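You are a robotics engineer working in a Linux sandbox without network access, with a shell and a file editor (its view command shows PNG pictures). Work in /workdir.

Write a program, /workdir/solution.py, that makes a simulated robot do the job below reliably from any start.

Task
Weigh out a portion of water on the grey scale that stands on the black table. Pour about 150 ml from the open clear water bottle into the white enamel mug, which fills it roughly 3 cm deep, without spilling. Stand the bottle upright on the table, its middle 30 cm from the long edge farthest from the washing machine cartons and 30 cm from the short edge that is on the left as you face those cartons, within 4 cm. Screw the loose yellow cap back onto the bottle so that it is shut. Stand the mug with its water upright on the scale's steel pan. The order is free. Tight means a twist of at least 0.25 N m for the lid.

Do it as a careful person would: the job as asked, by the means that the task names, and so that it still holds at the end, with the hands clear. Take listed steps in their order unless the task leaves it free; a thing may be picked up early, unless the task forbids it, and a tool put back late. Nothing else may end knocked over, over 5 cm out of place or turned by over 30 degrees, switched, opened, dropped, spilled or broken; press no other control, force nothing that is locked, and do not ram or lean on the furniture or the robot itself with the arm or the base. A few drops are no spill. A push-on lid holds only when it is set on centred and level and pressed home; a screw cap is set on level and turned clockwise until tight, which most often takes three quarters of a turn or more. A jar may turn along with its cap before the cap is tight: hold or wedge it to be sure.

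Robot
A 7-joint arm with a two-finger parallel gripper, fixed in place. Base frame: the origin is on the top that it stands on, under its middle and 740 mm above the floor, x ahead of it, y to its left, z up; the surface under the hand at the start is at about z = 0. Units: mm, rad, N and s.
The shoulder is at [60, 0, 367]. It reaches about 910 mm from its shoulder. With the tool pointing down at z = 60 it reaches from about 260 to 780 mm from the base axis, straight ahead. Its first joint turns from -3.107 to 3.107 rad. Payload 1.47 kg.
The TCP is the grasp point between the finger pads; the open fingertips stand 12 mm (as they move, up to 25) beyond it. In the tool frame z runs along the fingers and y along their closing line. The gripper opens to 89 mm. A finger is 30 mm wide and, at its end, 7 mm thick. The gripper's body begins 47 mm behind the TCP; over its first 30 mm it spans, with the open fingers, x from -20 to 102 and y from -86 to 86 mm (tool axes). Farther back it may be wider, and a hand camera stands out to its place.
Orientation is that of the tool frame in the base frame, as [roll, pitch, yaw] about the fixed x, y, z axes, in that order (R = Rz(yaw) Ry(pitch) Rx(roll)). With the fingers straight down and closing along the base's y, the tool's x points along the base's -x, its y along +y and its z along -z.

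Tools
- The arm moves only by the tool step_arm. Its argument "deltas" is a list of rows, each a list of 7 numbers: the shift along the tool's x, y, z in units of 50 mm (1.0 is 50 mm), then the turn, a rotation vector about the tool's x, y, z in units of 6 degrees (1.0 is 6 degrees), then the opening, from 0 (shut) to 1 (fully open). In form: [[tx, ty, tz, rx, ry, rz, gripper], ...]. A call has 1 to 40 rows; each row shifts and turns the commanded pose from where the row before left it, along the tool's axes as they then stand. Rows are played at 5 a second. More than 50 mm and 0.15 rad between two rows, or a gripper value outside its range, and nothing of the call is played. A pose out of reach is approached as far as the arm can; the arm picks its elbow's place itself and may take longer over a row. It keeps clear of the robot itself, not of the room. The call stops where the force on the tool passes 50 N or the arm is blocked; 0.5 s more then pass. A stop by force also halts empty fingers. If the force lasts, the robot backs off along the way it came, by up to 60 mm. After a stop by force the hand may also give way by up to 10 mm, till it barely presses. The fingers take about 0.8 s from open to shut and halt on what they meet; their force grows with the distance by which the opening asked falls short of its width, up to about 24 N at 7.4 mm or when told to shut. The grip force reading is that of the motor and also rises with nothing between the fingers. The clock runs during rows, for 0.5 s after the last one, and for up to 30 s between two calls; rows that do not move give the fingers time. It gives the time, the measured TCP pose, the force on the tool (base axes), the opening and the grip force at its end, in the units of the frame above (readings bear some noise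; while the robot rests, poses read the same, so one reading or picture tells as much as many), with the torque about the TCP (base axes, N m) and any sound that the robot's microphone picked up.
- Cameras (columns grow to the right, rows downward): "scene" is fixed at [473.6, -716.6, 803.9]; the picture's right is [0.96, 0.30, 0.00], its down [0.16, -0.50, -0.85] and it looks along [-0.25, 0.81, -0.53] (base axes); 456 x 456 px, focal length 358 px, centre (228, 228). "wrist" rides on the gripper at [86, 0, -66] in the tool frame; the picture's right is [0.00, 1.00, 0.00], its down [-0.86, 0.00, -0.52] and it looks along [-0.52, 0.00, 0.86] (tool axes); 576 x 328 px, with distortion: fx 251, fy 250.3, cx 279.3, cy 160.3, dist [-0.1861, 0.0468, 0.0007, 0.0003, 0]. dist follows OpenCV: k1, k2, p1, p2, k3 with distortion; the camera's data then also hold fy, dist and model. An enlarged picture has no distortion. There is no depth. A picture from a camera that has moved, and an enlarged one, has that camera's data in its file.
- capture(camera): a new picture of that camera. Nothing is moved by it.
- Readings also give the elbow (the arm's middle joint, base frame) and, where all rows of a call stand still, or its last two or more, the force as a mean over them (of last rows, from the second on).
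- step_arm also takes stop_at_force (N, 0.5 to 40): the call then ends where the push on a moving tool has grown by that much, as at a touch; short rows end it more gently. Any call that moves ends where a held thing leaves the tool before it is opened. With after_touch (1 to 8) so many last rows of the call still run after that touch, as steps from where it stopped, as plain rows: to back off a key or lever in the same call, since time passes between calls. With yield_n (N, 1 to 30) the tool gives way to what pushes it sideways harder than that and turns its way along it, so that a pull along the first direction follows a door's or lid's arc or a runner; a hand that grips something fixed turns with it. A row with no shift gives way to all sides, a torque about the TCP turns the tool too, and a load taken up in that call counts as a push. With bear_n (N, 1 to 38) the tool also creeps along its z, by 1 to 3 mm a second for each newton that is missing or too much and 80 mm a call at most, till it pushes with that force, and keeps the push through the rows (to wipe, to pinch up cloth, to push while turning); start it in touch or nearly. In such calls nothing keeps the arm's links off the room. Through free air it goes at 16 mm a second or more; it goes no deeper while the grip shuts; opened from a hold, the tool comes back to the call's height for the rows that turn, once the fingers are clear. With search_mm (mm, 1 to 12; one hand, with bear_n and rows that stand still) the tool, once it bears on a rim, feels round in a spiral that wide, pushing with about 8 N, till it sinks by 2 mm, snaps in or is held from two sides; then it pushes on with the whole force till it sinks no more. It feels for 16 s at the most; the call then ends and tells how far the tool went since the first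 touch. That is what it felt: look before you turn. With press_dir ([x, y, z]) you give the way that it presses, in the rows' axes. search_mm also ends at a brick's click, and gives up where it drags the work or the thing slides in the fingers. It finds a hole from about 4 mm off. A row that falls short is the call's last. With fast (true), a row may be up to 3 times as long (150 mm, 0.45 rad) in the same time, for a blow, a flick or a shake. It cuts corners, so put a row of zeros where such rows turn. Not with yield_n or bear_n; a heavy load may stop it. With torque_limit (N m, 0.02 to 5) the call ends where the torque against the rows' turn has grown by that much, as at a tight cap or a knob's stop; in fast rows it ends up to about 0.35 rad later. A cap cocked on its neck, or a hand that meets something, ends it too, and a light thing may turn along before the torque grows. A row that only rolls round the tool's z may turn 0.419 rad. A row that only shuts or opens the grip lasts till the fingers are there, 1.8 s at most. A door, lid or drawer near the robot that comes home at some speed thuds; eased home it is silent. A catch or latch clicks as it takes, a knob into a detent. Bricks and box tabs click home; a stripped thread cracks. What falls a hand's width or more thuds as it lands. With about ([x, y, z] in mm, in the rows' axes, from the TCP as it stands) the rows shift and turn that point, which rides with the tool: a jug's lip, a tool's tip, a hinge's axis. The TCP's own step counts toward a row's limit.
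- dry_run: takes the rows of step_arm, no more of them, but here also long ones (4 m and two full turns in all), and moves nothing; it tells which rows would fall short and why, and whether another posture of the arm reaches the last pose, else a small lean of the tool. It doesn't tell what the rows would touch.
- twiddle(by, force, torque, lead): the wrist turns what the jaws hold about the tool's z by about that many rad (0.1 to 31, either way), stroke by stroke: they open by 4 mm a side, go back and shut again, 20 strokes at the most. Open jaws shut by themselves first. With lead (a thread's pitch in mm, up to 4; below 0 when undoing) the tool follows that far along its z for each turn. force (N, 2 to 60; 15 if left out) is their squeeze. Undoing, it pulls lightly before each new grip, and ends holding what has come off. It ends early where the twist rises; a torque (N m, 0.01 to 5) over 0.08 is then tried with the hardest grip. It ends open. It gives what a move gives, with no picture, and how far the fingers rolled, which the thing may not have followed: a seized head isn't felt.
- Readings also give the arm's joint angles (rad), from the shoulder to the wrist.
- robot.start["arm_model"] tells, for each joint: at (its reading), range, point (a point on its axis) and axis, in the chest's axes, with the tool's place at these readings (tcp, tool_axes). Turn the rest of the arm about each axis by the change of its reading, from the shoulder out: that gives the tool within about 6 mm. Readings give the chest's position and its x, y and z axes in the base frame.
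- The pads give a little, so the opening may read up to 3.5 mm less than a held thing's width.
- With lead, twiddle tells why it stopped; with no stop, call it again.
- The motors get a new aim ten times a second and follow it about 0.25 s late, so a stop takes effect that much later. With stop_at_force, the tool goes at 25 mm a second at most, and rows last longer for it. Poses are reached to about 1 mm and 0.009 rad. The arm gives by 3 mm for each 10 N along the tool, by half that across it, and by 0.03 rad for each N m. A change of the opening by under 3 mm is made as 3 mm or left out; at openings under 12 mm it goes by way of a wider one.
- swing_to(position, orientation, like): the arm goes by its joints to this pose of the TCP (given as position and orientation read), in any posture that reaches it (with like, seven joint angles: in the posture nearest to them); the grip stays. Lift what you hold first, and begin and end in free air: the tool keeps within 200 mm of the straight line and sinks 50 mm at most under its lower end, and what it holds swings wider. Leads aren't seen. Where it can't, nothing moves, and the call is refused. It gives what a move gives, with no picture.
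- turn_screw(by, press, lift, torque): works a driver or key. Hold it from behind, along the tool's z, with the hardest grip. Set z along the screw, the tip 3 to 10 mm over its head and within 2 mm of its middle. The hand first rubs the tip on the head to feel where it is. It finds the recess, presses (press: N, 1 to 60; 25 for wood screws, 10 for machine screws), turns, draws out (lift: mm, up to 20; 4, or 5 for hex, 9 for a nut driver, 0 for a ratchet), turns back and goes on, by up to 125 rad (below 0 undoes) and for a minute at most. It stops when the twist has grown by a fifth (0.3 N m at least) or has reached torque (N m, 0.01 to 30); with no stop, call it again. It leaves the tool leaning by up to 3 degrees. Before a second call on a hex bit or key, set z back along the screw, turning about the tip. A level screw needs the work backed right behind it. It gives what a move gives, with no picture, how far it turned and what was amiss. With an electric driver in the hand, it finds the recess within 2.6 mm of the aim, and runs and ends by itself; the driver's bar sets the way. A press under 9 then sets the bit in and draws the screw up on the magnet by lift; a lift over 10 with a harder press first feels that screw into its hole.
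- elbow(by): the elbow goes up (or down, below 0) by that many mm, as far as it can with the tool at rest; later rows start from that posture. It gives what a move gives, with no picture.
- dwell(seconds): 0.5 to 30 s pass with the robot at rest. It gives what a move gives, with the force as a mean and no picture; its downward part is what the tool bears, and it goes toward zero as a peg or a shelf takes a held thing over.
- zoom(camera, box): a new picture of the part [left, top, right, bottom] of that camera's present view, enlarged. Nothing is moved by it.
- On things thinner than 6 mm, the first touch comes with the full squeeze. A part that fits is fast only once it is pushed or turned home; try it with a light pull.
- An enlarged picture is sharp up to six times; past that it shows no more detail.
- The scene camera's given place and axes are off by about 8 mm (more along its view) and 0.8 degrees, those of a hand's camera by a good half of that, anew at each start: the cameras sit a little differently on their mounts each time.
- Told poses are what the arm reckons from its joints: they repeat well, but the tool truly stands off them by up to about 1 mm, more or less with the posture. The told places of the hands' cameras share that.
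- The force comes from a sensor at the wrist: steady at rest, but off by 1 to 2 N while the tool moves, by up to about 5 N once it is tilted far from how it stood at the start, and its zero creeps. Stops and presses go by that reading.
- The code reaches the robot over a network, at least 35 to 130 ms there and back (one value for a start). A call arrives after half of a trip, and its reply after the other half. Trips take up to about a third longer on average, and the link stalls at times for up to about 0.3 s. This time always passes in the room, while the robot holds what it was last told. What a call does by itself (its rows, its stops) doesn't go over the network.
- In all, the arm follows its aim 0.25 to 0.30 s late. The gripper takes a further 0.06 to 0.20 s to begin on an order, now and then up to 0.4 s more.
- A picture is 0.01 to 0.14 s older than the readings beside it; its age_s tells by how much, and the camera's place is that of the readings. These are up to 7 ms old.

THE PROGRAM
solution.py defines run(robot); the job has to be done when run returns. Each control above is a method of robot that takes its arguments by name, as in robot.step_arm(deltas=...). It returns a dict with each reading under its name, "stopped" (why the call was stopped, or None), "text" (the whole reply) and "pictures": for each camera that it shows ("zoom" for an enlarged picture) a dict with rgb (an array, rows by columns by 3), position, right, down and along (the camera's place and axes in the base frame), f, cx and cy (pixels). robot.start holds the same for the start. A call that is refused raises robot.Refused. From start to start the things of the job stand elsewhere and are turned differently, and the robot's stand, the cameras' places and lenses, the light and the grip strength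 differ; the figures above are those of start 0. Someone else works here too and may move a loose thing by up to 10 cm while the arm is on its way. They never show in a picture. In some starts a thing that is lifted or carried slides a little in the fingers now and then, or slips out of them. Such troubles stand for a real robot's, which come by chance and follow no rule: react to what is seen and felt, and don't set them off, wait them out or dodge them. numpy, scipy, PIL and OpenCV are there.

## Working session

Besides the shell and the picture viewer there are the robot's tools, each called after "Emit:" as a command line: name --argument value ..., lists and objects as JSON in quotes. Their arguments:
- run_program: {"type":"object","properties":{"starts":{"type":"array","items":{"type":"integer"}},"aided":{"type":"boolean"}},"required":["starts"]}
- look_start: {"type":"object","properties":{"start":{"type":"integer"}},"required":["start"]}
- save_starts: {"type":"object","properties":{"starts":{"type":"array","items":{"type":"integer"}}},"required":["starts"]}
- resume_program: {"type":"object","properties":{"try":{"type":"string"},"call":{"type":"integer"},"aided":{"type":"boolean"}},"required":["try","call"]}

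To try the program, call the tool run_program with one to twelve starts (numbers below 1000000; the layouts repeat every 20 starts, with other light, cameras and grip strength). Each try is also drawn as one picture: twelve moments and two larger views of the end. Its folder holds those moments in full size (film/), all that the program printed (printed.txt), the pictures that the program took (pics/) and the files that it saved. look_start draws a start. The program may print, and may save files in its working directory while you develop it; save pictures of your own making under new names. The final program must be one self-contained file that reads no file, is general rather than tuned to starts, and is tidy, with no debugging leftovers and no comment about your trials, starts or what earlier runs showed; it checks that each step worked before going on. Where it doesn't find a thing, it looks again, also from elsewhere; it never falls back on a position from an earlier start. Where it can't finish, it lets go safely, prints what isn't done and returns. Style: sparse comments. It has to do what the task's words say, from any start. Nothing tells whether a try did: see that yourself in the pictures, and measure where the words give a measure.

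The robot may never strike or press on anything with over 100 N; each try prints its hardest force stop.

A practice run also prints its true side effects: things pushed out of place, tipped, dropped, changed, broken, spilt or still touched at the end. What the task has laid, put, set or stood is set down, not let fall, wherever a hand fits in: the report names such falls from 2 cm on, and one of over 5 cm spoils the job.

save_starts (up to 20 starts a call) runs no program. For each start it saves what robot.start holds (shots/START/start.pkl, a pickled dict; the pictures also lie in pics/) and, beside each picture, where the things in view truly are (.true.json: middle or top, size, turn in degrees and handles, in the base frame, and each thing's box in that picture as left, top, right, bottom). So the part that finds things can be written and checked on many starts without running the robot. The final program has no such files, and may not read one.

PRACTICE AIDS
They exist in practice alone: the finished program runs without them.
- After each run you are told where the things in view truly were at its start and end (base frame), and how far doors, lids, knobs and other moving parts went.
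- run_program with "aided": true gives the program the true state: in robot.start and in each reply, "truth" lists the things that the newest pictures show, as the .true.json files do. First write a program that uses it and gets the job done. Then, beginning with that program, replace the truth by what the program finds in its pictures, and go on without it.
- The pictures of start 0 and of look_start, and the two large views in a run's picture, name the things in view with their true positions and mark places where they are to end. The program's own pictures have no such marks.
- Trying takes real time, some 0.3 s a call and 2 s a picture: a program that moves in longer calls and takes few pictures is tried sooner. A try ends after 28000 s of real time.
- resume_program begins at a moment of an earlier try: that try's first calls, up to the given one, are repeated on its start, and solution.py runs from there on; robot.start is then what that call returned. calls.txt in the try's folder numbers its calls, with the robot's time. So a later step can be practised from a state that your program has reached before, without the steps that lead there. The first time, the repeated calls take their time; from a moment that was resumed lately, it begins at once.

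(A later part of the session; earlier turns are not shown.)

```bash
cd /workdir; cat src/50_job.py
```

```text
# ---------------------------------------------------------------- the job

GRAM = 0.00981
BOTTLE_MASS, MUG_MASS = 25.0, 140.0
# The tilt in degrees at which the bottle begins to pour, by the grams in it.
ONSET = [50, 100, 150, 250, 400, 450, 475, 500], [99, 96, 93, 87, 78, 68, 60, 54]
JOINT_STIFFNESS = 1000 * np.array([1400, 1400, 700, 720, 500, 1000, 1000])


class Job:
    def __init__(self, robot):
        self.arm = Arm(robot)
        self.eyes = Eyes(self.arm)
        self.room = self.plan = None
        self.held = self.way_back = None
        self.tare = self.onset = None
        self.poured = self.water = 0.0
        self.cap_on = self.snug = self.tight = self.checked = False
        self.doubted = []

    # Getting about.

    def go(self, options, what):
        """Swings to the best option that can be reached, and gives it."""
        if not len(options):
            raise Failed(f"the arm finds no posture to {what}")
        reason = None
        for k in distinct(options, 4):
            choice = options.take(k)
            try:
                self.arm.swing(choice.first, Space(self.room.shapes(), self.arm.width))
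                return choice
            except Stopped as stop:
                log('swing stopped', stop)  #dev
                reason = stop
        raise Failed(f"the arm could not get there to {what}: {reason}")

    def carry(self, choice, speed=110.0):
        p, R = self.arm.aim
        spin = choice.spin + wrap(yaw_of(choice.R0) - yaw_of(R))
        path = arc(p[None], choice.p1[None], R[None], np.array([spin]), 26, *DETOURS[choice.detour])
        self.arm.travel(path, speed, 0.5)

    def rise(self):
        if self.arm.aim[0][2] < SAFE_Z:
            self.arm.move(at_height(self.arm.aim[0], SAFE_Z))

    # Looking.

    def sweep(self, offset):
        """Pictures of the whole table from high above it."""
        arm, views = self.arm, []
        space = Space([prism(xy, 0, 430, (400, 400)) for xy in ((650, 0), (250, 600), (250, -600))])
        if arm.p[2] < 550:
            arm.move(at_height(arm.p, 560))
        for k, angle in enumerate(np.radians(np.arange(-96, 97, 16) + offset)[::-1 if azimuth(arm.p) > 0 else 1]):
            radius, lean = (350, 19) if k % 2 else (430, 41)
            p, R = at_height(SHOULDER + radius * heading(angle), 610), hand(angle, np.radians(lean))
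            arm.swing(arm.kin.solve(np.array([[angle, -0.2, 0, 1.6, 0, 0.8, 0]]), p[None], R[None], 20)[0][0], space)
            views.append(self.eyes.view())
        return views

    def looks(self, kind, ground=0.0):
        return CAPPED if kind is RING and self.cap_on else MUG_ON_PAN if kind is MUG and ground else kind

    def guesses(self, kind, views):
        area = Map(self.room.table, 720, 2.5)
        free = distance(at_height(area.xy, 20), self.room.fixtures()[:2] + OWN_STAND) > 0.6 * kind.radius
        found = self.looks(kind).candidates(views, area, on_table(self.room.table, area.xy, 10) & free, slack=5)
        area = Map(self.room.scale, 190, 2.0)
        found += self.looks(kind, PAN_Z).candidates(views, area, self.room.on_pan(area.xy, 15), PAN_Z, slack=5)
        log('guesses', kind.name, [(xy.round().tolist(), round(float(s), 2)) for xy, s in found])  #dev
        return [xy for xy, _ in sorted(found, key=lambda pair: -pair[1])[:3]]

    def survey(self):
        views = []
        for offset in (0, 8, -8):
            views += self.sweep(offset)
            table = find_table(views)
            scale = None if table is None else find_scale(views, table)
            if scale is None:
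                continue
            self.room = Room(table, scale)
            self.plan = Planner(self.arm, self.room)
            guesses = {kind: self.guesses(kind, views) for kind in (CAP, RING, MUG)}
            self.room.place = {kind: places[0] for kind, places in guesses.items() if places}
            if all(self.confirm(kind, guesses[kind], views) for kind in guesses):
                self.room.table = find_table(views) if find_table(views) is not None else table
                self.room.scale = find_scale(views, table) if find_scale(views, table) is not None else scale
                self.room.clutter = find_clutter(views, self.room.table, self.room.place.values())
                log('room', self.room.table, self.room.scale, self.room.mark, self.room.goal, self.room.clutter)  #dev
                return
        raise Failed("the table, the scale, the mug, the bottle or the cap was not found")

    def confirm(self, kind, guesses, views):
        for xy in guesses:
            if self.look(kind, xy, 1):
                for view in views:
                    centre = kind.fit(view, at_height(self.room.place[kind], kind.z), share=0.6)
                    if centre is not None and kind is CAP:
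                        self.eyes.sighted(kind, view, centre)
                if kind is CAP:
                    self.look_around(kind, 5)
                return True
        return False

    def see(self, kind, guess=None, reach=130.0):
        """Looks for the thing from where the hand is; gives how far it is from where it was thought to be."""
        guess = self.room.place[kind] if guess is None else guess
        view = self.eyes.view()
        grounds = [self.room.ground(guess)]
        if distance(at_height(guess, 20), self.room.fixtures()[:1]) < reach and reach > 60:
            grounds.append(PAN_Z - grounds[0])
        for ground in grounds:
            xy = self.eyes.locate(self.looks(kind, ground), guess, ground, reach, view)
            if xy is not None and self.room.ground(xy) == ground:
                self.room.place[kind] = xy
                if kind is MUG and not ground:
                    handle = find_handle(view, xy, ground)
                    self.room.handle = self.room.handle if handle is None else handle
                    log('handle', None if handle is None else np.degrees(handle))  #dev
                return norm(xy - guess)
        return None

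    def look(self, kind, guess=None, tries=3):
        """Goes where the thing can be seen well, and measures its place."""
        guess = self.room.place[kind] if guess is None else guess
        options = self.plan.views(kind, guess, [20, 0, 40, -20], [0, 80])
        for _ in range(tries):
            if not len(options):
                break
            choice = self.go(options, f"look at the {kind.name}")
            if self.see(kind, guess) is not None:
                return True
            options = options.take((np.abs(wrap(options.yaw - choice.yaw)) > 1) & (options.gap > 0))
        return False

    def look_around(self, kind, count):
        """Sees the thing from several sides, which shows how the camera sits on the hand."""
        options = self.plan.views(kind, self.room.place[kind], [-20, 10, 40], [0])
        seen = [self.arm.R]
        for _ in range(count):
            if not len(options):
                break
            R = hand(options.yaw, options.lean)
            novelty = np.min([norm(rotvec(R @ other.T)) + 1.5 * np.abs(R[:, 2, 0] - other[2, 0]) for other in seen], 0)
            cost = norm(options.q - self.arm.q) - 10 * np.minimum(novelty, 1.8)
            self.go(options.add(cost=cost), f"look at the {kind.name}")
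            seen.append(self.arm.R)
            self.see(kind)

    def find(self, kind):
        """Looks where the thing was, and then everywhere."""
        self.rise()
        if kind in self.room.place and self.look(kind):
            return
        for offset in (0, 8):
            if any(self.look(kind, xy, 2) for xy in self.guesses(kind, self.sweep(offset))):
                return
        raise Failed(f"the {kind.name} was not found")

    def gone(self, kind):
        xy = self.room.place[kind]
        return self.looks(kind).gone(self.eyes.view(), xy, self.room.ground(xy))

    def approach(self, kind, planned, steps, width, measured=0):
        """Brings the hand to a thing step by step, looking after each that it is still there.
        After the first few steps, its place is measured anew."""
        arm = self.arm
        for _ in range(5):
            if width is not None:
                arm.grip(width)
            start = self.room.place[kind]
            choice = self.go(planned(), f"get at the {kind.name}")
            R = hand(choice.yaw, choice.lean)
            for k in range(len(steps(choice)) + 1):
                if k and arm.feel(steps(choice)[k - 1], R):
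                    break
                if k > measured:
                    if self.gone(kind):
                        break
                elif self.see(kind) is None or norm(self.room.place[kind] - start) > 9:
                    break
            else:
                return choice
            log('approach broken off', kind.name, k)  #dev
            self.find(kind)
        raise Failed(f"the hand could not get at the {kind.name}")

    def take(self, kind, width, lift):
        """Shuts the fingers on a thing and lifts it a little; gives its weight in grams."""
        arm = self.arm
        arm.rest(0.5)
        empty = arm.rest(1.2)
        arm.grip(0)
        log('gripped', kind.name, arm.width, arm.force - empty, arm.torque)  #dev
        self.eyes.forget(self.looks(kind))
        if abs(arm.width - width) > 5:
            raise Failed(f"the {kind.name} is not between the fingers")
        self.held, arm.trail = kind, [arm.aim]
        arm.move(arm.aim[0] + lift * UP, speed=30)
        log('   ', (empty - arm.rest(0.5))[2] / GRAM)  #dev
        weight = (empty - arm.rest(1.2))[2] / GRAM
        log('held', kind.name, arm.width, round(weight), arm.torque)  #dev
        if abs(arm.width - width) > 5:
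            raise Failed(f"the {kind.name} slipped out of the fingers")
        return weight

    def release(self, width):
        self.arm.grip(width)
        self.held = None

    def let_go(self):
        """Puts what the hand still holds back where it was taken, and lifts the hand clear."""
        arm = self.arm
        arm.sync()
        if self.held and arm.width > 2:
            home, *way = arm.trail
            if self.held is CAP:
                self.rise()
                arm.swing(self.way_back, Space(self.room.shapes(CAP), arm.width))
                way = []
            way = [pose for pose in way[::-1] if pose[0][2] > home[0][2] + 25]
            if way:
                arm.travel(tuple(np.array(part) for part in zip(*way)), 90, 0.4)
            arm.move(at_height(home[0], min(arm.aim[0][2], home[0][2] + 25)), home[1], 70)
            arm.touch(30, 2.5)
        self.release(min(FULL_OPEN, arm.width + 30) if self.held else max(arm.width, 44))
        self.rise()

    # The mug.

    def mug_to_scale(self):
        arm, room = self.arm, self.room
        target = to_base(room.scale, (0, -20))

        def steps(choice):
            xy = room.place[MUG]
            return at_height(xy + pinch_offset(choice.yaw), room.ground(xy) + PINCH_Z + np.array([68, 32, 0]))
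        choice = self.approach(MUG, lambda: self.plan.mug_moves(target), steps, 44, 1)
        if self.take(MUG, 7, 14) < 60:
            raise Failed("the mug is not in the hand")
        arm.move(at_height(arm.aim[0], choice.p1[2]), speed=80)
        self.carry(choice)
        self.eyes.view()  #dev
        room.place[MUG], room.handle = target, room.handle + choice.spin
        arm.move(arm.aim[0] - 8 * UP, speed=50)
        touched = arm.touch(50, 2.5)
        log('mug down', touched, arm.p, arm.force, arm.width)  #dev
        self.release(44)
        arm.move(arm.aim[0] + 45 * UP, speed=50)
        arm.move(at_height(arm.aim[0], SAFE_Z + 20))
        if self.see(MUG) is None:
            self.find(MUG)

    # The bottle.

    def bottle_ways(self):
        """Grips of the bottle that lead on to pouring, and from there to standing it where it can be capped."""
        xy = self.room.place[RING]
        o = self.plan.pours(self.plan.bottle_grips(xy, CARRY_Z), at_height(xy, CARRY_Z))
        if len(o):
            o = o.take(distinct(o, 60))
            onward = self.ways_down(o.add(way=np.arange(len(o))), o.p1, o.pour_yaw)
            extra = np.full(len(o), 60.0)
            np.minimum.at(extra, onward.way, onward.cost - o.cost[onward.way] + o.margin[onward.way].clip(0, 22) - onward.margin.clip(0, 22))
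            o = o.add(cost=o.cost + extra)
        return o

    def ways_down(self, options, p, yaw):
        goal, others = self.plan.capping_spots()
        found = self.plan.set_downs(options, p, yaw, goal, CARRY_Z)
        if not np.any(found.margin > 10):
            found = self.plan.set_downs(options, p, yaw, others[:10], CARRY_Z)
        return found

    def take_bottle(self, planned):
        arm, room = self.arm, self.room

        def steps(choice):
            xy = room.place[RING]
            return at_height(xy - STAND_OFF * heading(choice.yaw), np.array([228, 198, 168, 140, GRIP_Z]))
        choice = self.approach(RING, planned, steps, FULL_OPEN)
        arm.move(at_height(room.place[RING], GRIP_Z), speed=50)
        self.water = self.take(RING, 61, 10) - BOTTLE_MASS
        self.eyes.view()  #dev
        arm.move(at_height(arm.aim[0], CARRY_Z), speed=90)
        return choice

    def peek(self, points, facing, read):
        """Holds the bottle so that the camera sees these points, reads, and comes back."""
        arm, options = self.arm, self.plan.peeks(points, facing)
        home, trail = arm.aim, list(arm.trail)
        for _ in range(3):
            if not len(options):
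                break
            choice = options.best(1).take(0)
            way, axes = (part[0] for part in arc(home[0][None], choice.p1[None], home[1][None], choice.spin[None], 14))
            arm.travel((way, axes), 110, 0.5)
            result = read()
            arm.travel((np.vstack([way[-2::-1], home[0]]), np.vstack([axes[-2::-1], [home[1]]])), 110, 0.5)
            arm.trail = list(trail)
            if result is not None:
                return result
            options = options.take(norm(options.p1 - choice.p1) > 70)
        log('peek failed', len(options))  #dev
        return None

    def reading(self):
        scale = self.room.scale
        text = at_height(to_base(scale, [(-50, DISPLAY_Y), (0, DISPLAY_Y), (50, DISPLAY_Y)]), DISPLAY_Z)
        return self.peek(text, at_height(heading(scale[2] - np.pi / 2), 0), lambda: self.eyes.display(scale))

    def tip(self, choice, grams):
        """Tips the bottle over the mug until it has become about that much lighter; gives by how much."""
        arm, trail = self.arm, list(self.arm.trail)
        mug = at_height(self.room.place[MUG], PAN_Z + MUG_H)
        tilt = self.onset or max(50, np.interp(self.water + 55, *ONSET))

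        def sweep(first, last, rate):
            tilts = np.radians(np.linspace(first, last, 2 + int(abs(last - first) / 5)))
            arm.travel(pour_poses(mug, choice.pour_yaw[None], choice.side[None], tilts), rate=rate)
        try:
            sweep(0, tilt - 10, 0.4)
            sweep(tilt - 10, tilt, 0.15)
            arm.rest(1)
            times, lighter, zero = [], [], None
            while tilt < np.degrees(MAX_TILT):
                lighter.append(arm.rest(0.8)[2] / GRAM)
                times.append(arm.clock)
                if zero is None and len(lighter) > 1 and lighter[-1] - np.median(lighter[-5:-1]) > 12:
                    zero = np.median(lighter[-5:-1])
                log('  pour', round(arm.clock, 1), round(tilt, 1), round(lighter[-1] - lighter[0]), zero and round(lighter[-1] - zero), arm.width)  #dev
                if zero is not None:
                    missing = grams - (lighter[-1] - zero)
                    flow = (lighter[-1] - lighter[-2]) / (times[-1] - times[-2])
                    if missing < 1.4 * max(flow, 2):
                        break
                    if flow > np.clip(missing / 8, 2, 6):
                        continue
                step = np.interp(tilt, [60, 70, 80], [3, 1.8, 0.55]) * (0.6 if grams < 50 else 1)
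                sweep(tilt, tilt + step, 0.15)
                tilt += step
            self.onset = tilt - 1.5
        finally:
            sweep(np.degrees(np.arccos(np.clip((arm.aim[1] @ hand(0, GRIP_LEAN)[2])[2], -1, 1))), 0, 0.4)
            arm.trail = trail
        if zero is None:
            raise Failed("no more water comes out of the bottle")
        return lighter[-1] - zero + 6

    def pour(self):
        arm, room = self.arm, self.room
        choice = self.take_bottle(self.bottle_ways)
        self.carry(choice)
        if self.tare is None:
            self.tare = self.reading() or MUG_MASS
        for _ in range(6):
            rim = at_height(room.place[MUG] + MUG_R * heading(circle(6)), PAN_Z + MUG_H)
            moved = self.peek(rim, UP, lambda: self.see(MUG))
            log('mug moved', moved)  #dev
            if moved is None or not self.mug_on_pan():
                raise Failed("the mug is no longer in its place on the pan")
            if moved > 8:
                options = self.plan.pours(self.plan.here().add(yaw=yaw_of(arm.aim[1])[None]), arm.aim[0])
                if not len(options):
                    raise Failed("the mug is out of the bottle's reach")
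                choice = options.best(1).take(0)
                self.carry(choice)
                continue
            missing = PORTION - self.poured
            self.poured += self.tip(choice, missing if missing < 80 else missing - 38)
            shown = self.reading()
            log('poured', round(self.poured), 'shown', shown, 'tare', self.tare)  #dev
            if shown is not None and abs(shown - self.tare - self.poured) < 80:
                self.poured = shown - self.tare
            if self.portion_in():
                break
        self.stand_bottle()

    def stand_bottle(self):
        arm, room = self.arm, self.room
        options = self.ways_down(self.plan.here(), arm.aim[0][None], yaw_of(arm.aim[1])[None])
        if not len(options):
            raise Failed("no place to stand the bottle")
        choice = options.best(1).take(0)
        self.carry(choice)
        self.eyes.view()  #dev
        arm.move(at_height(arm.aim[0], GRIP_Z + 22), speed=90)
        touched = arm.touch(45, 3)
        log('bottle down', touched, arm.p, arm.force, arm.torque)  #dev
        self.release(FULL_OPEN)
        room.place[RING] = choice.spot
        arm.move(arm.aim[0] - at_height(STAND_OFF * heading(choice.down_yaw), 0), speed=50)
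        self.rise()
        if self.see(RING) is None:
            self.find(RING)

    def move_bottle(self):
        xy = self.room.place

        def planned():
            o = self.plan.bottle_grips(xy[RING], CARRY_Z)
            return self.ways_down(o, np.tile(at_height(xy[RING], CARRY_Z), (len(o), 1)), o.yaw)
        self.take_bottle(planned)
        self.stand_bottle()

    # The cap.

    def turns(self):
        return self.plan.turns(self.room.place[RING][None], self.room.shapes(RING))

    def take_cap(self):
        """Gives the lean of the fingers and the place of the cap's lower face in tool axes."""
        arm, room = self.arm, self.room

        def steps(choice):
            xy = room.place[CAP]
            return cap_grip(xy, room.ground(xy), choice.yaw, choice.lean) + np.array([[90], [50], [20]]) * UP
        choice = self.approach(CAP, self.plan.cap_moves, steps, 60, 1)
        self.way_back, xy = choice.first, room.place[CAP]
        arm.move_exactly(steps(choice)[-1] - 20 * UP, hand(choice.yaw, choice.lean), 40)
        offset = (at_height(xy, room.ground(xy)) - arm.p) @ arm.R * [1, 0, 1]
        log('cap offset', offset, arm.p, choice.lean)  #dev
        self.take(CAP, 31, 10)
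        self.eyes.view()  #dev
        self.rise()
        return choice.lean, offset

    def set_cap_on(self):
        arm, room = self.arm, self.room
        if not len(self.turns()):
            self.move_bottle()
        lean, offset = self.take_cap()

        def steps(choice):
            return at_height(room.place[RING], BOTTLE_H + np.array([30, 14])) - hand(choice.yaw, lean) @ offset
        choice = self.approach(RING, lambda: self.plan.cap_settings(lean, offset), steps, None, 1)
        R = hand(choice.yaw, lean)
        for aside in [(0, 0)] + list(2 * heading(choice.yaw + circle(4)[[0, 2, 1, 3]])) + list(4.5 * heading(choice.yaw + circle(2))):
            arm.move_exactly(at_height(room.place[RING] + aside, BOTTLE_H + 3) - R @ offset, R, 30)
            touched = arm.touch(14, 3)
            log('cap set', aside, touched, arm.p + arm.R @ offset, arm.force, arm.torque, arm.width)  #dev
            self.eyes.view()  #dev
            if not touched or arm.width < 26:
                raise Failed("the cap did not come down on the bottle")
            if (arm.p + arm.R @ offset)[2] < BOTTLE_H - 4:
                break
            arm.move(arm.aim[0] + 5 * UP, speed=30)
        else:
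            raise Failed("the cap does not go onto the neck")
        self.cap_on, self.held = True, None
        del room.place[CAP]
        self.eyes.forget(RING)
        if lean:
            self.release(50)
            self.rise()
        self.screw(gripped=not lean)

    def over_cap(self):
        self.approach(RING, self.turns, lambda choice: at_height(self.room.place[RING], np.array([252.0])), 50, 1)

    def screw(self, gripped=False):
        """Turns the cap down, stroke by stroke, bearing on it lightly."""
        arm, room = self.arm, self.room
        if not gripped:
            self.over_cap()
        start = hand(yaw_of(arm.R))
        for stroke in range(5):
            if stroke or not gripped:
                arm.move_exactly(at_height(room.place[RING], TURN_Z), start, 40)
                arm.grip(0)
            if abs(arm.width - 31) > 4:
                raise Failed("the cap is not between the fingers")
            p, R = arm.aim
            stopped = arm.play([(p, rot_z(-a) @ R) for a in np.linspace(0, STROKE, 14)[1:]], bear_n=5, torque_limit=0.15)
            log('stroke', stopped, arm.p, arm.torque, arm.force, arm.width)  #dev
            self.release(50)
            arm.sync()
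            turned = wrap(yaw_of(start) - yaw_of(arm.R) - STROKE / 2) + STROKE / 2
            arm.travel(spin_on_the_spot(arm.p[None], rot_z(-turned)[None] @ start, turned, 8), rate=0.7)
        self.eyes.forget(CAPPED)
        arm.move(at_height(room.place[RING], 252))
        self.snug = True
        self.see(RING, reach=20)
        self.tighten(over=True)

    def tighten(self, over=False):
        """Pins the bottle to the table with the fingertips on its cap, so that it can't turn along, and twists."""
        arm = self.arm
        if not over:
            self.over_cap()
        arm.move_exactly(at_height(self.room.place[RING], SHUT_H + 33), hand(yaw_of(arm.aim[1])))
        arm.grip(14)
        touched = arm.touch(13, 2)
        log('cap top', touched, arm.p)  #dev
        if not touched or arm.p[2] > SHUT_H + 26.5:
            self.snug = False
            raise Failed("the cap is not down on its thread")
        arm.move(arm.aim[0] + UP)
        arm.rest(2)
        zero = np.r_[arm.force, 1000 * arm.torque]
        J = arm.kin.jacobian(arm.q[None])[2][0]
        give = J / JOINT_STIFFNESS @ J.T + np.diag([0.15, 0.15, 0.31, 3e-5, 3e-5, 0])

        def press(push, twist=0.0):
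            """Brings the push to that force and every other load to nothing; tells whether all went well."""
            wrench = np.r_[arm.force, 1000 * arm.torque] - zero
            error = (wrench - [0, 0, push, 0, 0, 0]) * [0.7, 0.7, 1, 0.7, 0.7, 0]
            shift = np.r_[(give @ error)[:5] + np.r_[0, 0, 0, 4.3e-5 * error[3:5]], -twist]
            p, R = arm.aim
            stopped = arm.play([(p + t * shift[:3], rot(t * shift[3:]) @ R) for t in ((0.5, 1) if twist else (0.5, 1, 1, 1))])
            log('  press', push, arm.p, np.degrees(arm.R[:2, 2]), arm.width, (np.r_[arm.force, 1000 * arm.torque] - zero).round(1), stopped or '')  #dev
            return not stopped and arm.width < 20 and norm(arm.R[:2, 2]) < 0.05
        twists = [0.0] * 3
        if all(press(push) for push in (3, 6, 12, 20, 28, 36, 42, 42)):
            while len(twists) < 20 and np.median(twists[-3:]) < 0.335 and press(42, 0.07):
                twists.append(arm.torque[2] - zero[5] / 1000)
        for push in (28, 14):
            if arm.force[2] - zero[2] > push:
                press(push)
        arm.play([(arm.aim[0] + 20 * t * UP, arm.aim[1]) for t in (0.1, 0.2, 0.3, 0.6, 1)])
        arm.sync()
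        self.rise()
        if sorted(twists)[-2] < 0.29:
            raise Failed("the cap is not tight")
        self.tight = True

    def deliver(self):
        """Carries the shut bottle to its goal by the cap."""
        arm, room = self.arm, self.room

        def steps(choice):
            return at_height(room.place[RING], BOTTLE_H - 4 + np.array([28, 0])) - 14 * hand(choice.yaw, choice.lean)[:, 2]
        choice = self.approach(RING, lambda: self.plan.deliveries(30), steps, 60)
        if self.take(RING, 31, 10) < 40:
            raise Failed("the bottle did not come up with its cap")
        arm.move(at_height(arm.aim[0], choice.p1[2]), speed=50)
        self.carry(choice, 90)
        room.place[RING] = room.goal
        arm.move(arm.aim[0] - 15 * UP, speed=40)
        touched = arm.touch(30, 2)
        log('delivered', touched, arm.p, arm.force)  #dev
        self.release(60)
        arm.move(arm.aim[0] + 50 * UP, speed=50)

    # The whole.

    def mug_on_pan(self):
        return bool(self.room.on_pan(self.room.place[MUG], MUG_R + 8))

    def portion_in(self):
        return self.poured > PORTION - 15

    def check(self):
        """Looks where the loose things really are."""
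        for kind in list(self.room.place):
            self.find(kind)
        log('checked', {kind.name: xy for kind, xy in self.room.place.items()}, self.room.mark)  #dev

    def undone(self):
        """What is still to do, with the steps that do it."""
        if self.room is None or len(self.room.place) + self.cap_on < 3:
            return [("finding the things, and all that follows", self.survey)]
        steps = [(self.mug_on_pan(), "standing the mug on the scale", self.mug_to_scale),
                 (self.portion_in(), "pouring the portion", self.pour),
                 (self.cap_on, "setting the cap on", self.set_cap_on),
                 (self.snug, "screwing the cap down", self.screw),
                 (self.tight, "tightening the cap", self.tighten),
                 (norm(self.room.place[RING] - self.room.mark) < 30, "standing the bottle at its place", self.deliver)]
        return [(what, step) for done, what, step in steps if not done]


def run(robot):
    job = Job(robot)
    troubles, sure = [], False
    for _ in range(30):
        undone = job.undone()
        if (sure and not undone) or len(troubles) > 6:
            break
        try:
            if job.room and (not undone or job.doubted):
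                job.check()
                sure, job.doubted = True, False
            else:
                sure = False
                log('STEP', undone[0][0], round(job.arm.clock))  #dev
                undone[0][1]()
        except Failed as trouble:
            log('TROUBLE', trouble, round(job.arm.clock), job.arm.p, job.arm.width)  #dev
            troubles.append(str(trouble))
            job.doubted = True
            try:
                job.let_go()
            except Failed as trouble:
                log('TROUBLE in letting go', trouble)  #dev
                troubles.append(str(trouble))
    log('END', round(job.arm.clock), [what for what, _ in job.undone()], troubles)  #dev
    if job.undone() or not sure:
        print("Not done:", "; ".join(what for what, _ in job.undone()) or "the last check", "- because", *troubles[-1:])
```

```bash
cd /workdir; cat src/40_plan.py
```

```text
# ---------------------------------------------------------------- the room and the plans

SAFE_Z = 265.0
PINCH_Z = 82.0
GRIP_Z = 115.0
GRIP_LEAN = np.radians(80)
GRIP_WIDTH = 64.0
STAND_OFF = 35.0
CARRY_Z = 252.0
MAX_TILT = np.radians(100)
DETOURS = [(0, 0), (95, 0), (0, -110), (0, 110), (95, 110), (95, -110)]
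PROFILE = np.array([(28, 34), (56, 34), (84, 34), (112, 34), (138, 32), (163, 25), (184, 18), (204, 17)], float)
HELD_BOTTLE = np.c_[at_height((0, 0), PROFILE[:, 0] - GRIP_Z) @ hand(0, GRIP_LEAN), PROFILE[:, 1]]
HELD_MUG = np.array([(x, 41 + y, z, 28) for x in (-17, 17) for y in (-17, 17) for z in (22, 64)] +
                    [(0, 101, 40, 22), (35, 90, 40, 22), (-35, 90, 40, 22), (55, 66, 40, 22), (-55, 66, 40, 22)], float)
TURN_Z = 229.0
STROKE = np.radians(150)


class Room:
    """What is known of the room: poses of the table and the scale, places of the loose things."""

    def __init__(self, table, scale):
        self.table, self.scale = table, scale
        self.place = {}
        self.clutter = []
        self.handle = 0.0
        self.pan_z = PAN_Z

    @property
    def mark(self):
        return to_base(self.table, TABLE / 2 - GOAL_INSET)

    @property
    def goal(self):
        """The mark, or a spot close by if something stands too near it."""
        spots = Map(self.mark, 24, 3).xy.reshape(-1, 2)
        spots = spots[norm(spots - self.mark) <= 24]
        room = distance(at_height(spots, 50), self.shapes(RING) + OWN_STAND) - BOTTLE_R
        return spots[np.argmax(np.minimum(room, 20) - 0.2 * norm(spots - self.mark))]

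    def on_pan(self, xy, inset=0.0):
        return np.all(np.abs(to_local(self.scale, xy)) < PAN / 2 - inset, -1)

    def ground(self, xy):
        return self.pan_z if self.on_pan(xy) else 0.0

    def fixtures(self):
        def part(pose, y, z0, z1, half, radius=0.0):
            return prism(to_base(pose, (0, y)), z0, z1, half, radius, pose[2])
        return [part(self.scale, 20, 0, PAN_Z, (160, 140)), part(self.scale, -160, 0, 82, (160, 42)),
                part(self.scale, 142, 0, 330, (0, 0), 18), part(self.scale, 142, 312, 428, (88, 26)),
                part(self.table, -1350, -740, 700, (2000, 510))] + self.clutter

    def shapes(self, *without):
        shapes = self.fixtures()
        for kind, xy in self.place.items():
            z = self.ground(xy)
            if kind in without:
                continue
            if kind is RING:
                shapes += [prism(xy, z, z + top, radius=r) for top, r in ((150, 34), (180, 27), (220, 18))]
            elif kind is MUG:
                shapes += [prism(xy, z, z + MUG_H, radius=MUG_R), prism(xy + 60 * heading(self.handle), z, z + 72, radius=16)]
            else:
                shapes.append(prism(xy, z, z + CAP_H, radius=CAP_R))
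        return shapes


def pour_poses(mug, yaw, side, tilts):
    """Poses that tip the held bottle from upright; from 50 degrees on its lip hangs over the mug's rim point."""
    axis = at_height(heading(yaw), 0) * side[:, None]
    toward = np.cross(axis, UP)[:, None]
    late = np.maximum(tilts, np.radians(50))
    c, s = np.cos(late), np.sin(late)
    reach = BOTTLE_H - GRIP_Z
    out = 12 + reach * s + 12 * c
    height = np.maximum(29 + 12 * s - reach * c, 23 - MUG_H + GRIP_Z * c + BOTTLE_R * s)
    early = 1 - np.minimum(tilts / late, 1)
    out = out + (128 - out) * early
    height = height + (CARRY_Z - PAN_Z - MUG_H - height) * early + 14 * np.sin(np.pi * early)
    points = mug - toward * out[:, None] + UP * height[:, None]
    return points, rot(axis[:, None] * tilts[:, None]) @ hand(yaw, GRIP_LEAN)[:, None]


def yaw_of(R):
    """The yaw of hand() for a tool whose closing line is level."""
    return np.arctan2(R[..., 0, 1], -R[..., 1, 1])


class Options:
    """A batch of ways to go on: the posture that each has reached, its margin, and whatever describes it."""

    def __init__(self, kin, **columns):
        self.kin, self.columns = kin, columns

    def __getattr__(self, name):
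        if name not in self.columns:
        return self.columns[name]

    def __len__(self):
        return len(self.q)

    def take(self, index, **more):
        return Options(self.kin, **{**{name: column[index] for name, column in self.columns.items()}, **more})

    def add(self, **columns):
        return Options(self.kin, **{**self.columns, **columns})

    def times(self, **choices):
        """Each option with each of the choices."""
        old, new = grid(np.arange(len(self)), np.arange(len(next(iter(choices.values())))))
        return self.take(old, **{name: np.asarray(column)[new] for name, column in choices.items()})

    def follow(self, path, space, stay=False):
        q, margin = self.kin.follow(self.q, path, space, self.margin)
        return self.add(q=self.q if stay else q, margin=margin).take(margin > 0)

    def best(self, count):
        return self.take(np.argsort(self.cost - np.minimum(self.margin, 22))[:count])

    def merged(self, other):
        return Options(self.kin, **{name: np.concatenate([column, other.columns[name]])
                                    for name, column in self.columns.items()})


class Planner:
    def __init__(self, arm, room):
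        self.arm, self.kin, self.room = arm, arm.kin, room

    def here(self):
        return Options(self.kin, q=self.arm.q[None], margin=np.array([40.0]), cost=np.zeros(1))

    def starts(self, p, R, space, tries, cost=0.0, **columns):
        """Postures at these poses, to be reached through free air."""
        q, index = self.kin.postures(p, R, tries)
        margin = np.minimum(self.kin.clearance(q, space) - 8, 150 * (self.kin.slack(q) - 0.1))
        cost = np.broadcast_to(cost, len(p))[index] + 0.8 * norm(q - self.arm.q) + 4 * np.abs(q[:, 2])
        columns = {name: column[index] if np.ndim(column) else np.full(len(q), column) for name, column in columns.items()}
        return Options(self.kin, q=q, first=q, margin=margin, cost=cost, **columns).take(margin > 0)

    def carries(self, options, p0, R0, p1, spin, space, then=lambda options: options):
        """Carries each option from p0 to p1, with detours if the direct ways are tight."""
        options, found = options.add(p0=p0, R0=R0, p1=p1, spin=spin), None
        for number, (rise, bulge) in enumerate(DETOURS):
            tried = options.add(detour=np.full(len(options), number), cost=options.cost + 2 * np.abs(spin) + 4 * bool(number))
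            tried = then(tried.follow(arc(p0, p1, R0, spin, 26, rise, bulge), space))
            found = tried if found is None else found.merged(tried)
            if np.sum(found.margin > 15) > 2:
                break
        return found

    def views(self, kind, xy, leans, gaps):
        """Postures from which the camera sees that place."""
        target = at_height(xy, self.room.ground(xy) + kind.z)
        yaw, lean, gap = grid(circle(12), np.radians(leans), gaps)
        R = hand(yaw, lean)
        p = target - R[..., 2] * ((max(SAFE_Z, target[2] + 50) + gap - target[2]) / np.cos(lean))[:, None]
        eye = p + turn(R, CAMERA)
        sight = eye[:, None] + (target - eye)[:, None] * np.linspace(0, 0.8, 14)[:, None]
        free = distance(sight, self.room.shapes(kind) + OWN_STAND).min(1) > 0.8 * kind.radius
        slant = norm((eye - target)[:, :2]) / (eye - target)[:, 2]
        return self.starts(p[free], R[free], Space(self.room.shapes()), 4, (14 * slant + gap / 30)[free],
                           yaw=yaw[free], lean=lean[free], gap=gap[free])

    def bottle_grips(self, xy, lift_to):
        space, around = Space(self.room.shapes()), Space(self.room.shapes(RING))
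        yaw = circle(24)
        back = xy - STAND_OFF * heading(yaw)
        o = self.starts(at_height(back, SAFE_Z), hand(yaw, GRIP_LEAN), space, 10, yaw=yaw, back=back, lean=GRIP_LEAN)
        o = o.follow(line(at_height(o.back, SAFE_Z), at_height(o.back, GRIP_Z), hand(o.yaw, GRIP_LEAN), 5), around)
        o = o.follow(line(at_height(o.back, GRIP_Z), at_height(xy, GRIP_Z), hand(o.yaw, GRIP_LEAN), 2), around)
        held = np.tile(at_height(xy, GRIP_Z), (len(o), 1))
        o = o.follow(line(held, at_height(xy, lift_to), hand(o.yaw, GRIP_LEAN), 4), Space(around.shapes, GRIP_WIDTH))
        return o.take(distinct(o, 60))

    def holding(self):
        return Space(self.room.shapes(RING), GRIP_WIDTH, HELD_BOTTLE)

    def pours(self, o, p0):
        """From holding the bottle upright at p0 with the options' yaw, on to pouring."""
        xy = self.room.place[MUG]
        mug = at_height(xy, self.room.pan_z + MUG_H)
        tilts = np.linspace(0, MAX_TILT, 14)
        yaw, side = grid(circle(18), [-1.0, 1.0])
        poses = pour_poses(mug, yaw, side, tilts)
        handle = prism(xy + 60 * heading(self.room.handle), 0, mug[2] - 10, radius=14)
        tipping = Space(self.room.shapes(RING, MUG) + [handle], GRIP_WIDTH, HELD_BOTTLE - [0, 0, 0, 6])
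        able = self.starts(poses[0][:, -2], poses[1][:, -2], tipping, 6, number=np.arange(len(yaw)))
        number = np.unique(able.number)
        o = o.times(number=number, pour_yaw=yaw[number], side=side[number])
        return self.carries(o, np.tile(p0, (len(o), 1)), hand(o.yaw, GRIP_LEAN), poses[0][o.number, 0],
                            wrap(o.pour_yaw - o.yaw), self.holding(),
                            lambda o: o.follow(pick(poses, o.number), tipping, stay=True))

    def peeks(self, points, facing):
        """Ways to hold the upright bottle so that the camera sees these points past it, from about that side."""
        p0, R0 = self.arm.aim
        steps = np.arange(-240, 241, 40)
        dx, dy, z, spin = grid(steps, steps, CARRY_Z + np.arange(0, 201, 40), np.radians(np.arange(-90, 91, 15)))
        p, R = at_height(p0[:2] + np.c_[dx, dy], z), hand(yaw_of(R0) + spin, GRIP_LEAN)
        sight = (points - p[:, None]) @ R - CAMERA
        seen = unit(sight) @ CAMERA_AXES
        good = np.all((np.abs(seen[..., 0]) < 1.1 * seen[..., 2]) & (np.abs(seen[..., 1]) < 0.57 * seen[..., 2]), 1)
        eye = p + turn(R, CAMERA) - points.mean(0)
        good &= (unit(eye) @ facing > 0.62) & (norm(eye) > 130) & (norm(eye) < 480)
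        index = np.flatnonzero(good)
        for ball in self.holding().tool[len(HAND_SPHERES):]:
            aside = norm(np.cross(unit(sight[index]), ball[:3] - CAMERA))
            index = index[np.all(aside > ball[3] + 4, 1)]
        cost = (norm(p - p0) / 25 + 4 * np.abs(spin) + 12 * (1 - unit(eye) @ facing) + norm(eye) / 100)[index]
        index, cost = index[np.argsort(cost)[:600]], np.sort(cost)[:600]
        o = self.here().times(p1=p[index], spin=spin[index], cost=cost)
        o = o.add(p0=np.tile(p0, (len(o), 1)), R0=np.tile(R0, (len(o), 1, 1)), detour=np.zeros(len(o), int))
        return o.follow(arc(o.p0, o.p1, o.R0, o.spin, 14), self.holding())

    def set_downs(self, o, p0, yaw0, spots, height):
        """From holding the bottle upright at p0, on to standing it at one of the spots and leaving it."""
        around = Space(self.room.shapes(RING))
        number, yaw = grid(np.arange(len(spots)), circle(24))
        able = np.unique(self.starts(at_height(spots[number], GRIP_Z), hand(yaw, GRIP_LEAN), around, 6,
                                     number=np.arange(len(yaw))).number)
        o = o.add(from_p=p0, from_yaw=yaw0).times(spot=spots[number[able]], down_yaw=yaw[able], rank=number[able])

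        def leave(o):
            for a, za, b, zb, count in ((0, height, 0, GRIP_Z, 4), (0, GRIP_Z, 1, GRIP_Z, 2), (1, GRIP_Z, 1, SAFE_Z, 4)):
                back = STAND_OFF * heading(o.down_yaw)
                o = o.follow(line(at_height(o.spot - a * back, za), at_height(o.spot - b * back, zb),
                                  hand(o.down_yaw, GRIP_LEAN), count), around)
            return o
        return self.carries(o.add(cost=o.cost + o.rank / 4), o.from_p, hand(o.from_yaw, GRIP_LEAN), at_height(o.spot, height),
                            wrap(o.down_yaw - o.from_yaw), self.holding(), leave)

    def mug_moves(self, target):
        xy, shapes = self.room.place[MUG], self.room.shapes(MUG)
        low, high = self.room.ground(xy) + PINCH_Z, PAN_Z + PINCH_Z + 38
        aside = np.radians([0, 20, -20, 40, -40, 65, -65])
        yaw = self.room.handle + np.pi / 2 + aside
        wall = xy + pinch_offset(yaw)
        o = self.starts(at_height(wall, SAFE_Z), hand(yaw), Space(self.room.shapes()), 24, 5 * np.abs(aside),
                        yaw=yaw, lean=0.0, wall=wall)
        o = o.follow(line(at_height(o.wall, SAFE_Z), at_height(o.wall, low), hand(o.yaw), 5), Space(shapes, 44))
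        o = o.follow(line(at_height(o.wall, low), at_height(o.wall, high), hand(o.yaw), 4), Space(shapes, 8))
        o = o.take(distinct(o, 50)).times(spin=np.radians(np.arange(-165, 181, 15)))
        end = target + pinch_offset(o.yaw + o.spin)
        o = o.add(cost=o.cost + 3 * np.abs(wrap(self.room.handle + o.spin - azimuth(target))))

        def leave(o):
            rest, R = at_height(o.p1, PAN_Z + PINCH_Z - 10), hand(o.yaw + o.spin)
            return o.follow(join(line(o.p1, rest, R, 2), line(rest, at_height(rest, SAFE_Z + 20), R, 3)), Space(shapes, 44))
        return self.carries(o, at_height(o.wall, high), hand(o.yaw), at_height(end, high), o.spin,
                            Space(shapes, 8, HELD_MUG), leave)

    def turns(self, spots, shapes):
        """Postures over a bottle at these spots, from which the hand can come down and turn its cap."""
        number, yaw = grid(np.arange(len(spots)), circle(12))
        o = self.starts(at_height(spots[number], SAFE_Z + 10), hand(yaw), Space(shapes, 50), 6,
                        yaw=yaw, lean=0.0, spot=spots[number], number=number)
        top, low = at_height(o.spot, SAFE_Z + 10), at_height(o.spot, TURN_Z - 6)
        o = o.follow(join(line(top, low, hand(o.yaw), 2), spin_on_the_spot(low, hand(o.yaw), -STROKE, 12)), Space(shapes, 50))
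        return o.take(np.abs(o.first[:, 4]) < 1.0)

    def capping_spots(self):
        """Where to stand the bottle for capping: its goal if the hand can turn the cap there, and free spots near it."""
        shapes = self.room.shapes(RING)
        spots = Map(self.room.table, 700, 50).xy.reshape(-1, 2)
        reach = norm(spots - SHOULDER)
        spots = spots[on_table(self.room.table, spots, 90) & (reach > 310) & (reach < 620) & (spots[:, 0] > 0) &
                      (distance(at_height(spots, 5), shapes + OWN_STAND) > 85)]
        spots = np.vstack([self.room.goal, spots[np.argsort(norm(spots - self.room.goal))[:60:2]]])
        o = self.turns(spots, shapes)
        able = np.unique(o.number[o.margin > 12])
        return spots[able[able == 0]], spots[able[able > 0]]

    def cap_moves(self):
        """Ways to take the cap, if need be with leaning fingers."""
        xy, shapes = self.room.place[CAP], self.room.shapes(CAP)
        yaw, lean = grid(circle(24), np.radians([0, 20, -20, 35, -35]))
        low = cap_grip(xy, self.room.ground(xy), yaw, lean)
        o = self.starts(at_height(low, SAFE_Z), hand(yaw, lean), Space(self.room.shapes()), 6, 22 * np.abs(lean) + 6 * (lean != 0),
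                        yaw=yaw, lean=lean, low=low)
        return o.follow(line(at_height(o.low, SAFE_Z), o.low, hand(o.yaw, o.lean), 7), Space(shapes, 60))

    def cap_settings(self, lean, offset):
        """Postures over the bottle for the held cap, whose middle is at offset in tool axes."""
        yaw = circle(24)
        low = at_height(self.room.place[RING], BOTTLE_H - 9) - turn(hand(yaw, lean), offset)
        space = Space(self.room.shapes(RING), 50)
        o = self.starts(low + 60 * UP, hand(yaw, lean), space, 8, yaw=yaw, lean=lean, low=low)
        o = o.follow(line(o.low + 60 * UP, o.low, hand(o.yaw, lean), 2), space)
        if lean == 0:
            o = o.follow(spin_on_the_spot(o.low, hand(o.yaw), -STROKE, 12), space)
        return o.add(cost=o.cost + 4 * np.abs(o.first[:, 4]))

    def deliveries(self, lift):
        """Ways to take the shut bottle by its cap and stand it at its goal."""
        xy, shapes = self.room.place[RING], self.room.shapes(RING)
        found = None
        for lean in np.radians([0, -25, 25, -45, 45]):
            yaw = circle(18)
            low = at_height(xy, BOTTLE_H - 4) - 14 * hand(yaw, lean)[..., 2]
            load = np.c_[(at_height((0, 0), PROFILE[:, 0] - BOTTLE_H + 4) @ hand(0, lean)) + [0, 0, 14], PROFILE[:, 1]]
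            o = self.starts(low + 55 * UP, hand(yaw, lean), Space(shapes, 60), 5, 4 * abs(lean),
                            yaw=yaw, lean=lean, low=low)
            o = o.follow(line(o.low + 55 * UP, o.low, hand(o.yaw, lean), 2), Space(shapes, 60))
            o = o.follow(line(o.low, o.low + lift * UP, hand(o.yaw, lean), 3), Space(shapes, 32))
            o = o.take(distinct(o, 24)).times(spin=np.radians(np.arange(-120, 121, 20)))
            end = at_height(self.room.goal, BOTTLE_H - 4 + lift) - 14 * hand(o.yaw + o.spin, lean)[..., 2]

            def leave(o):
                rest, R = o.p1 - lift * UP, hand(o.yaw + o.spin, o.lean)
                return o.follow(join(line(o.p1, rest, R, 3), line(rest, rest + 50 * UP, R, 2)), Space(shapes, 60))
            o = self.carries(o, o.low + lift * UP, hand(o.yaw, lean), end, o.spin, Space(shapes, 32, load), leave)
            found = o if found is None else found.merged(o)
        return found


def pinch_offset(yaw):
    """From the mug's middle to where the fingers pinch its wall."""
    return (MUG_R - 2) * heading(yaw + np.pi / 2)


def cap_grip(xy, ground, yaw, lean):
    """The TCP's place at which the lowest part of the pads holds the cap just above the ground."""
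    tip = np.stack([-8 * np.sign(lean), 0 * lean, np.full(np.shape(lean), 24.5)], -1)
    return at_height(xy, ground + 1.8 + 7 * np.abs(np.sin(lean))) - turn(hand(yaw, lean), tip)


def distinct(options, count):
    """The best of the options, leaving out those whose posture is nearly that of a better one."""
    chosen = []
    for i in np.argsort(options.cost - np.minimum(options.margin, 22)):
        if len(chosen) < count and all(np.abs(options.q[i] - options.q[j]).max() > 0.22 for j in chosen):
            chosen.append(i)
    return np.array(chosen, int)
```

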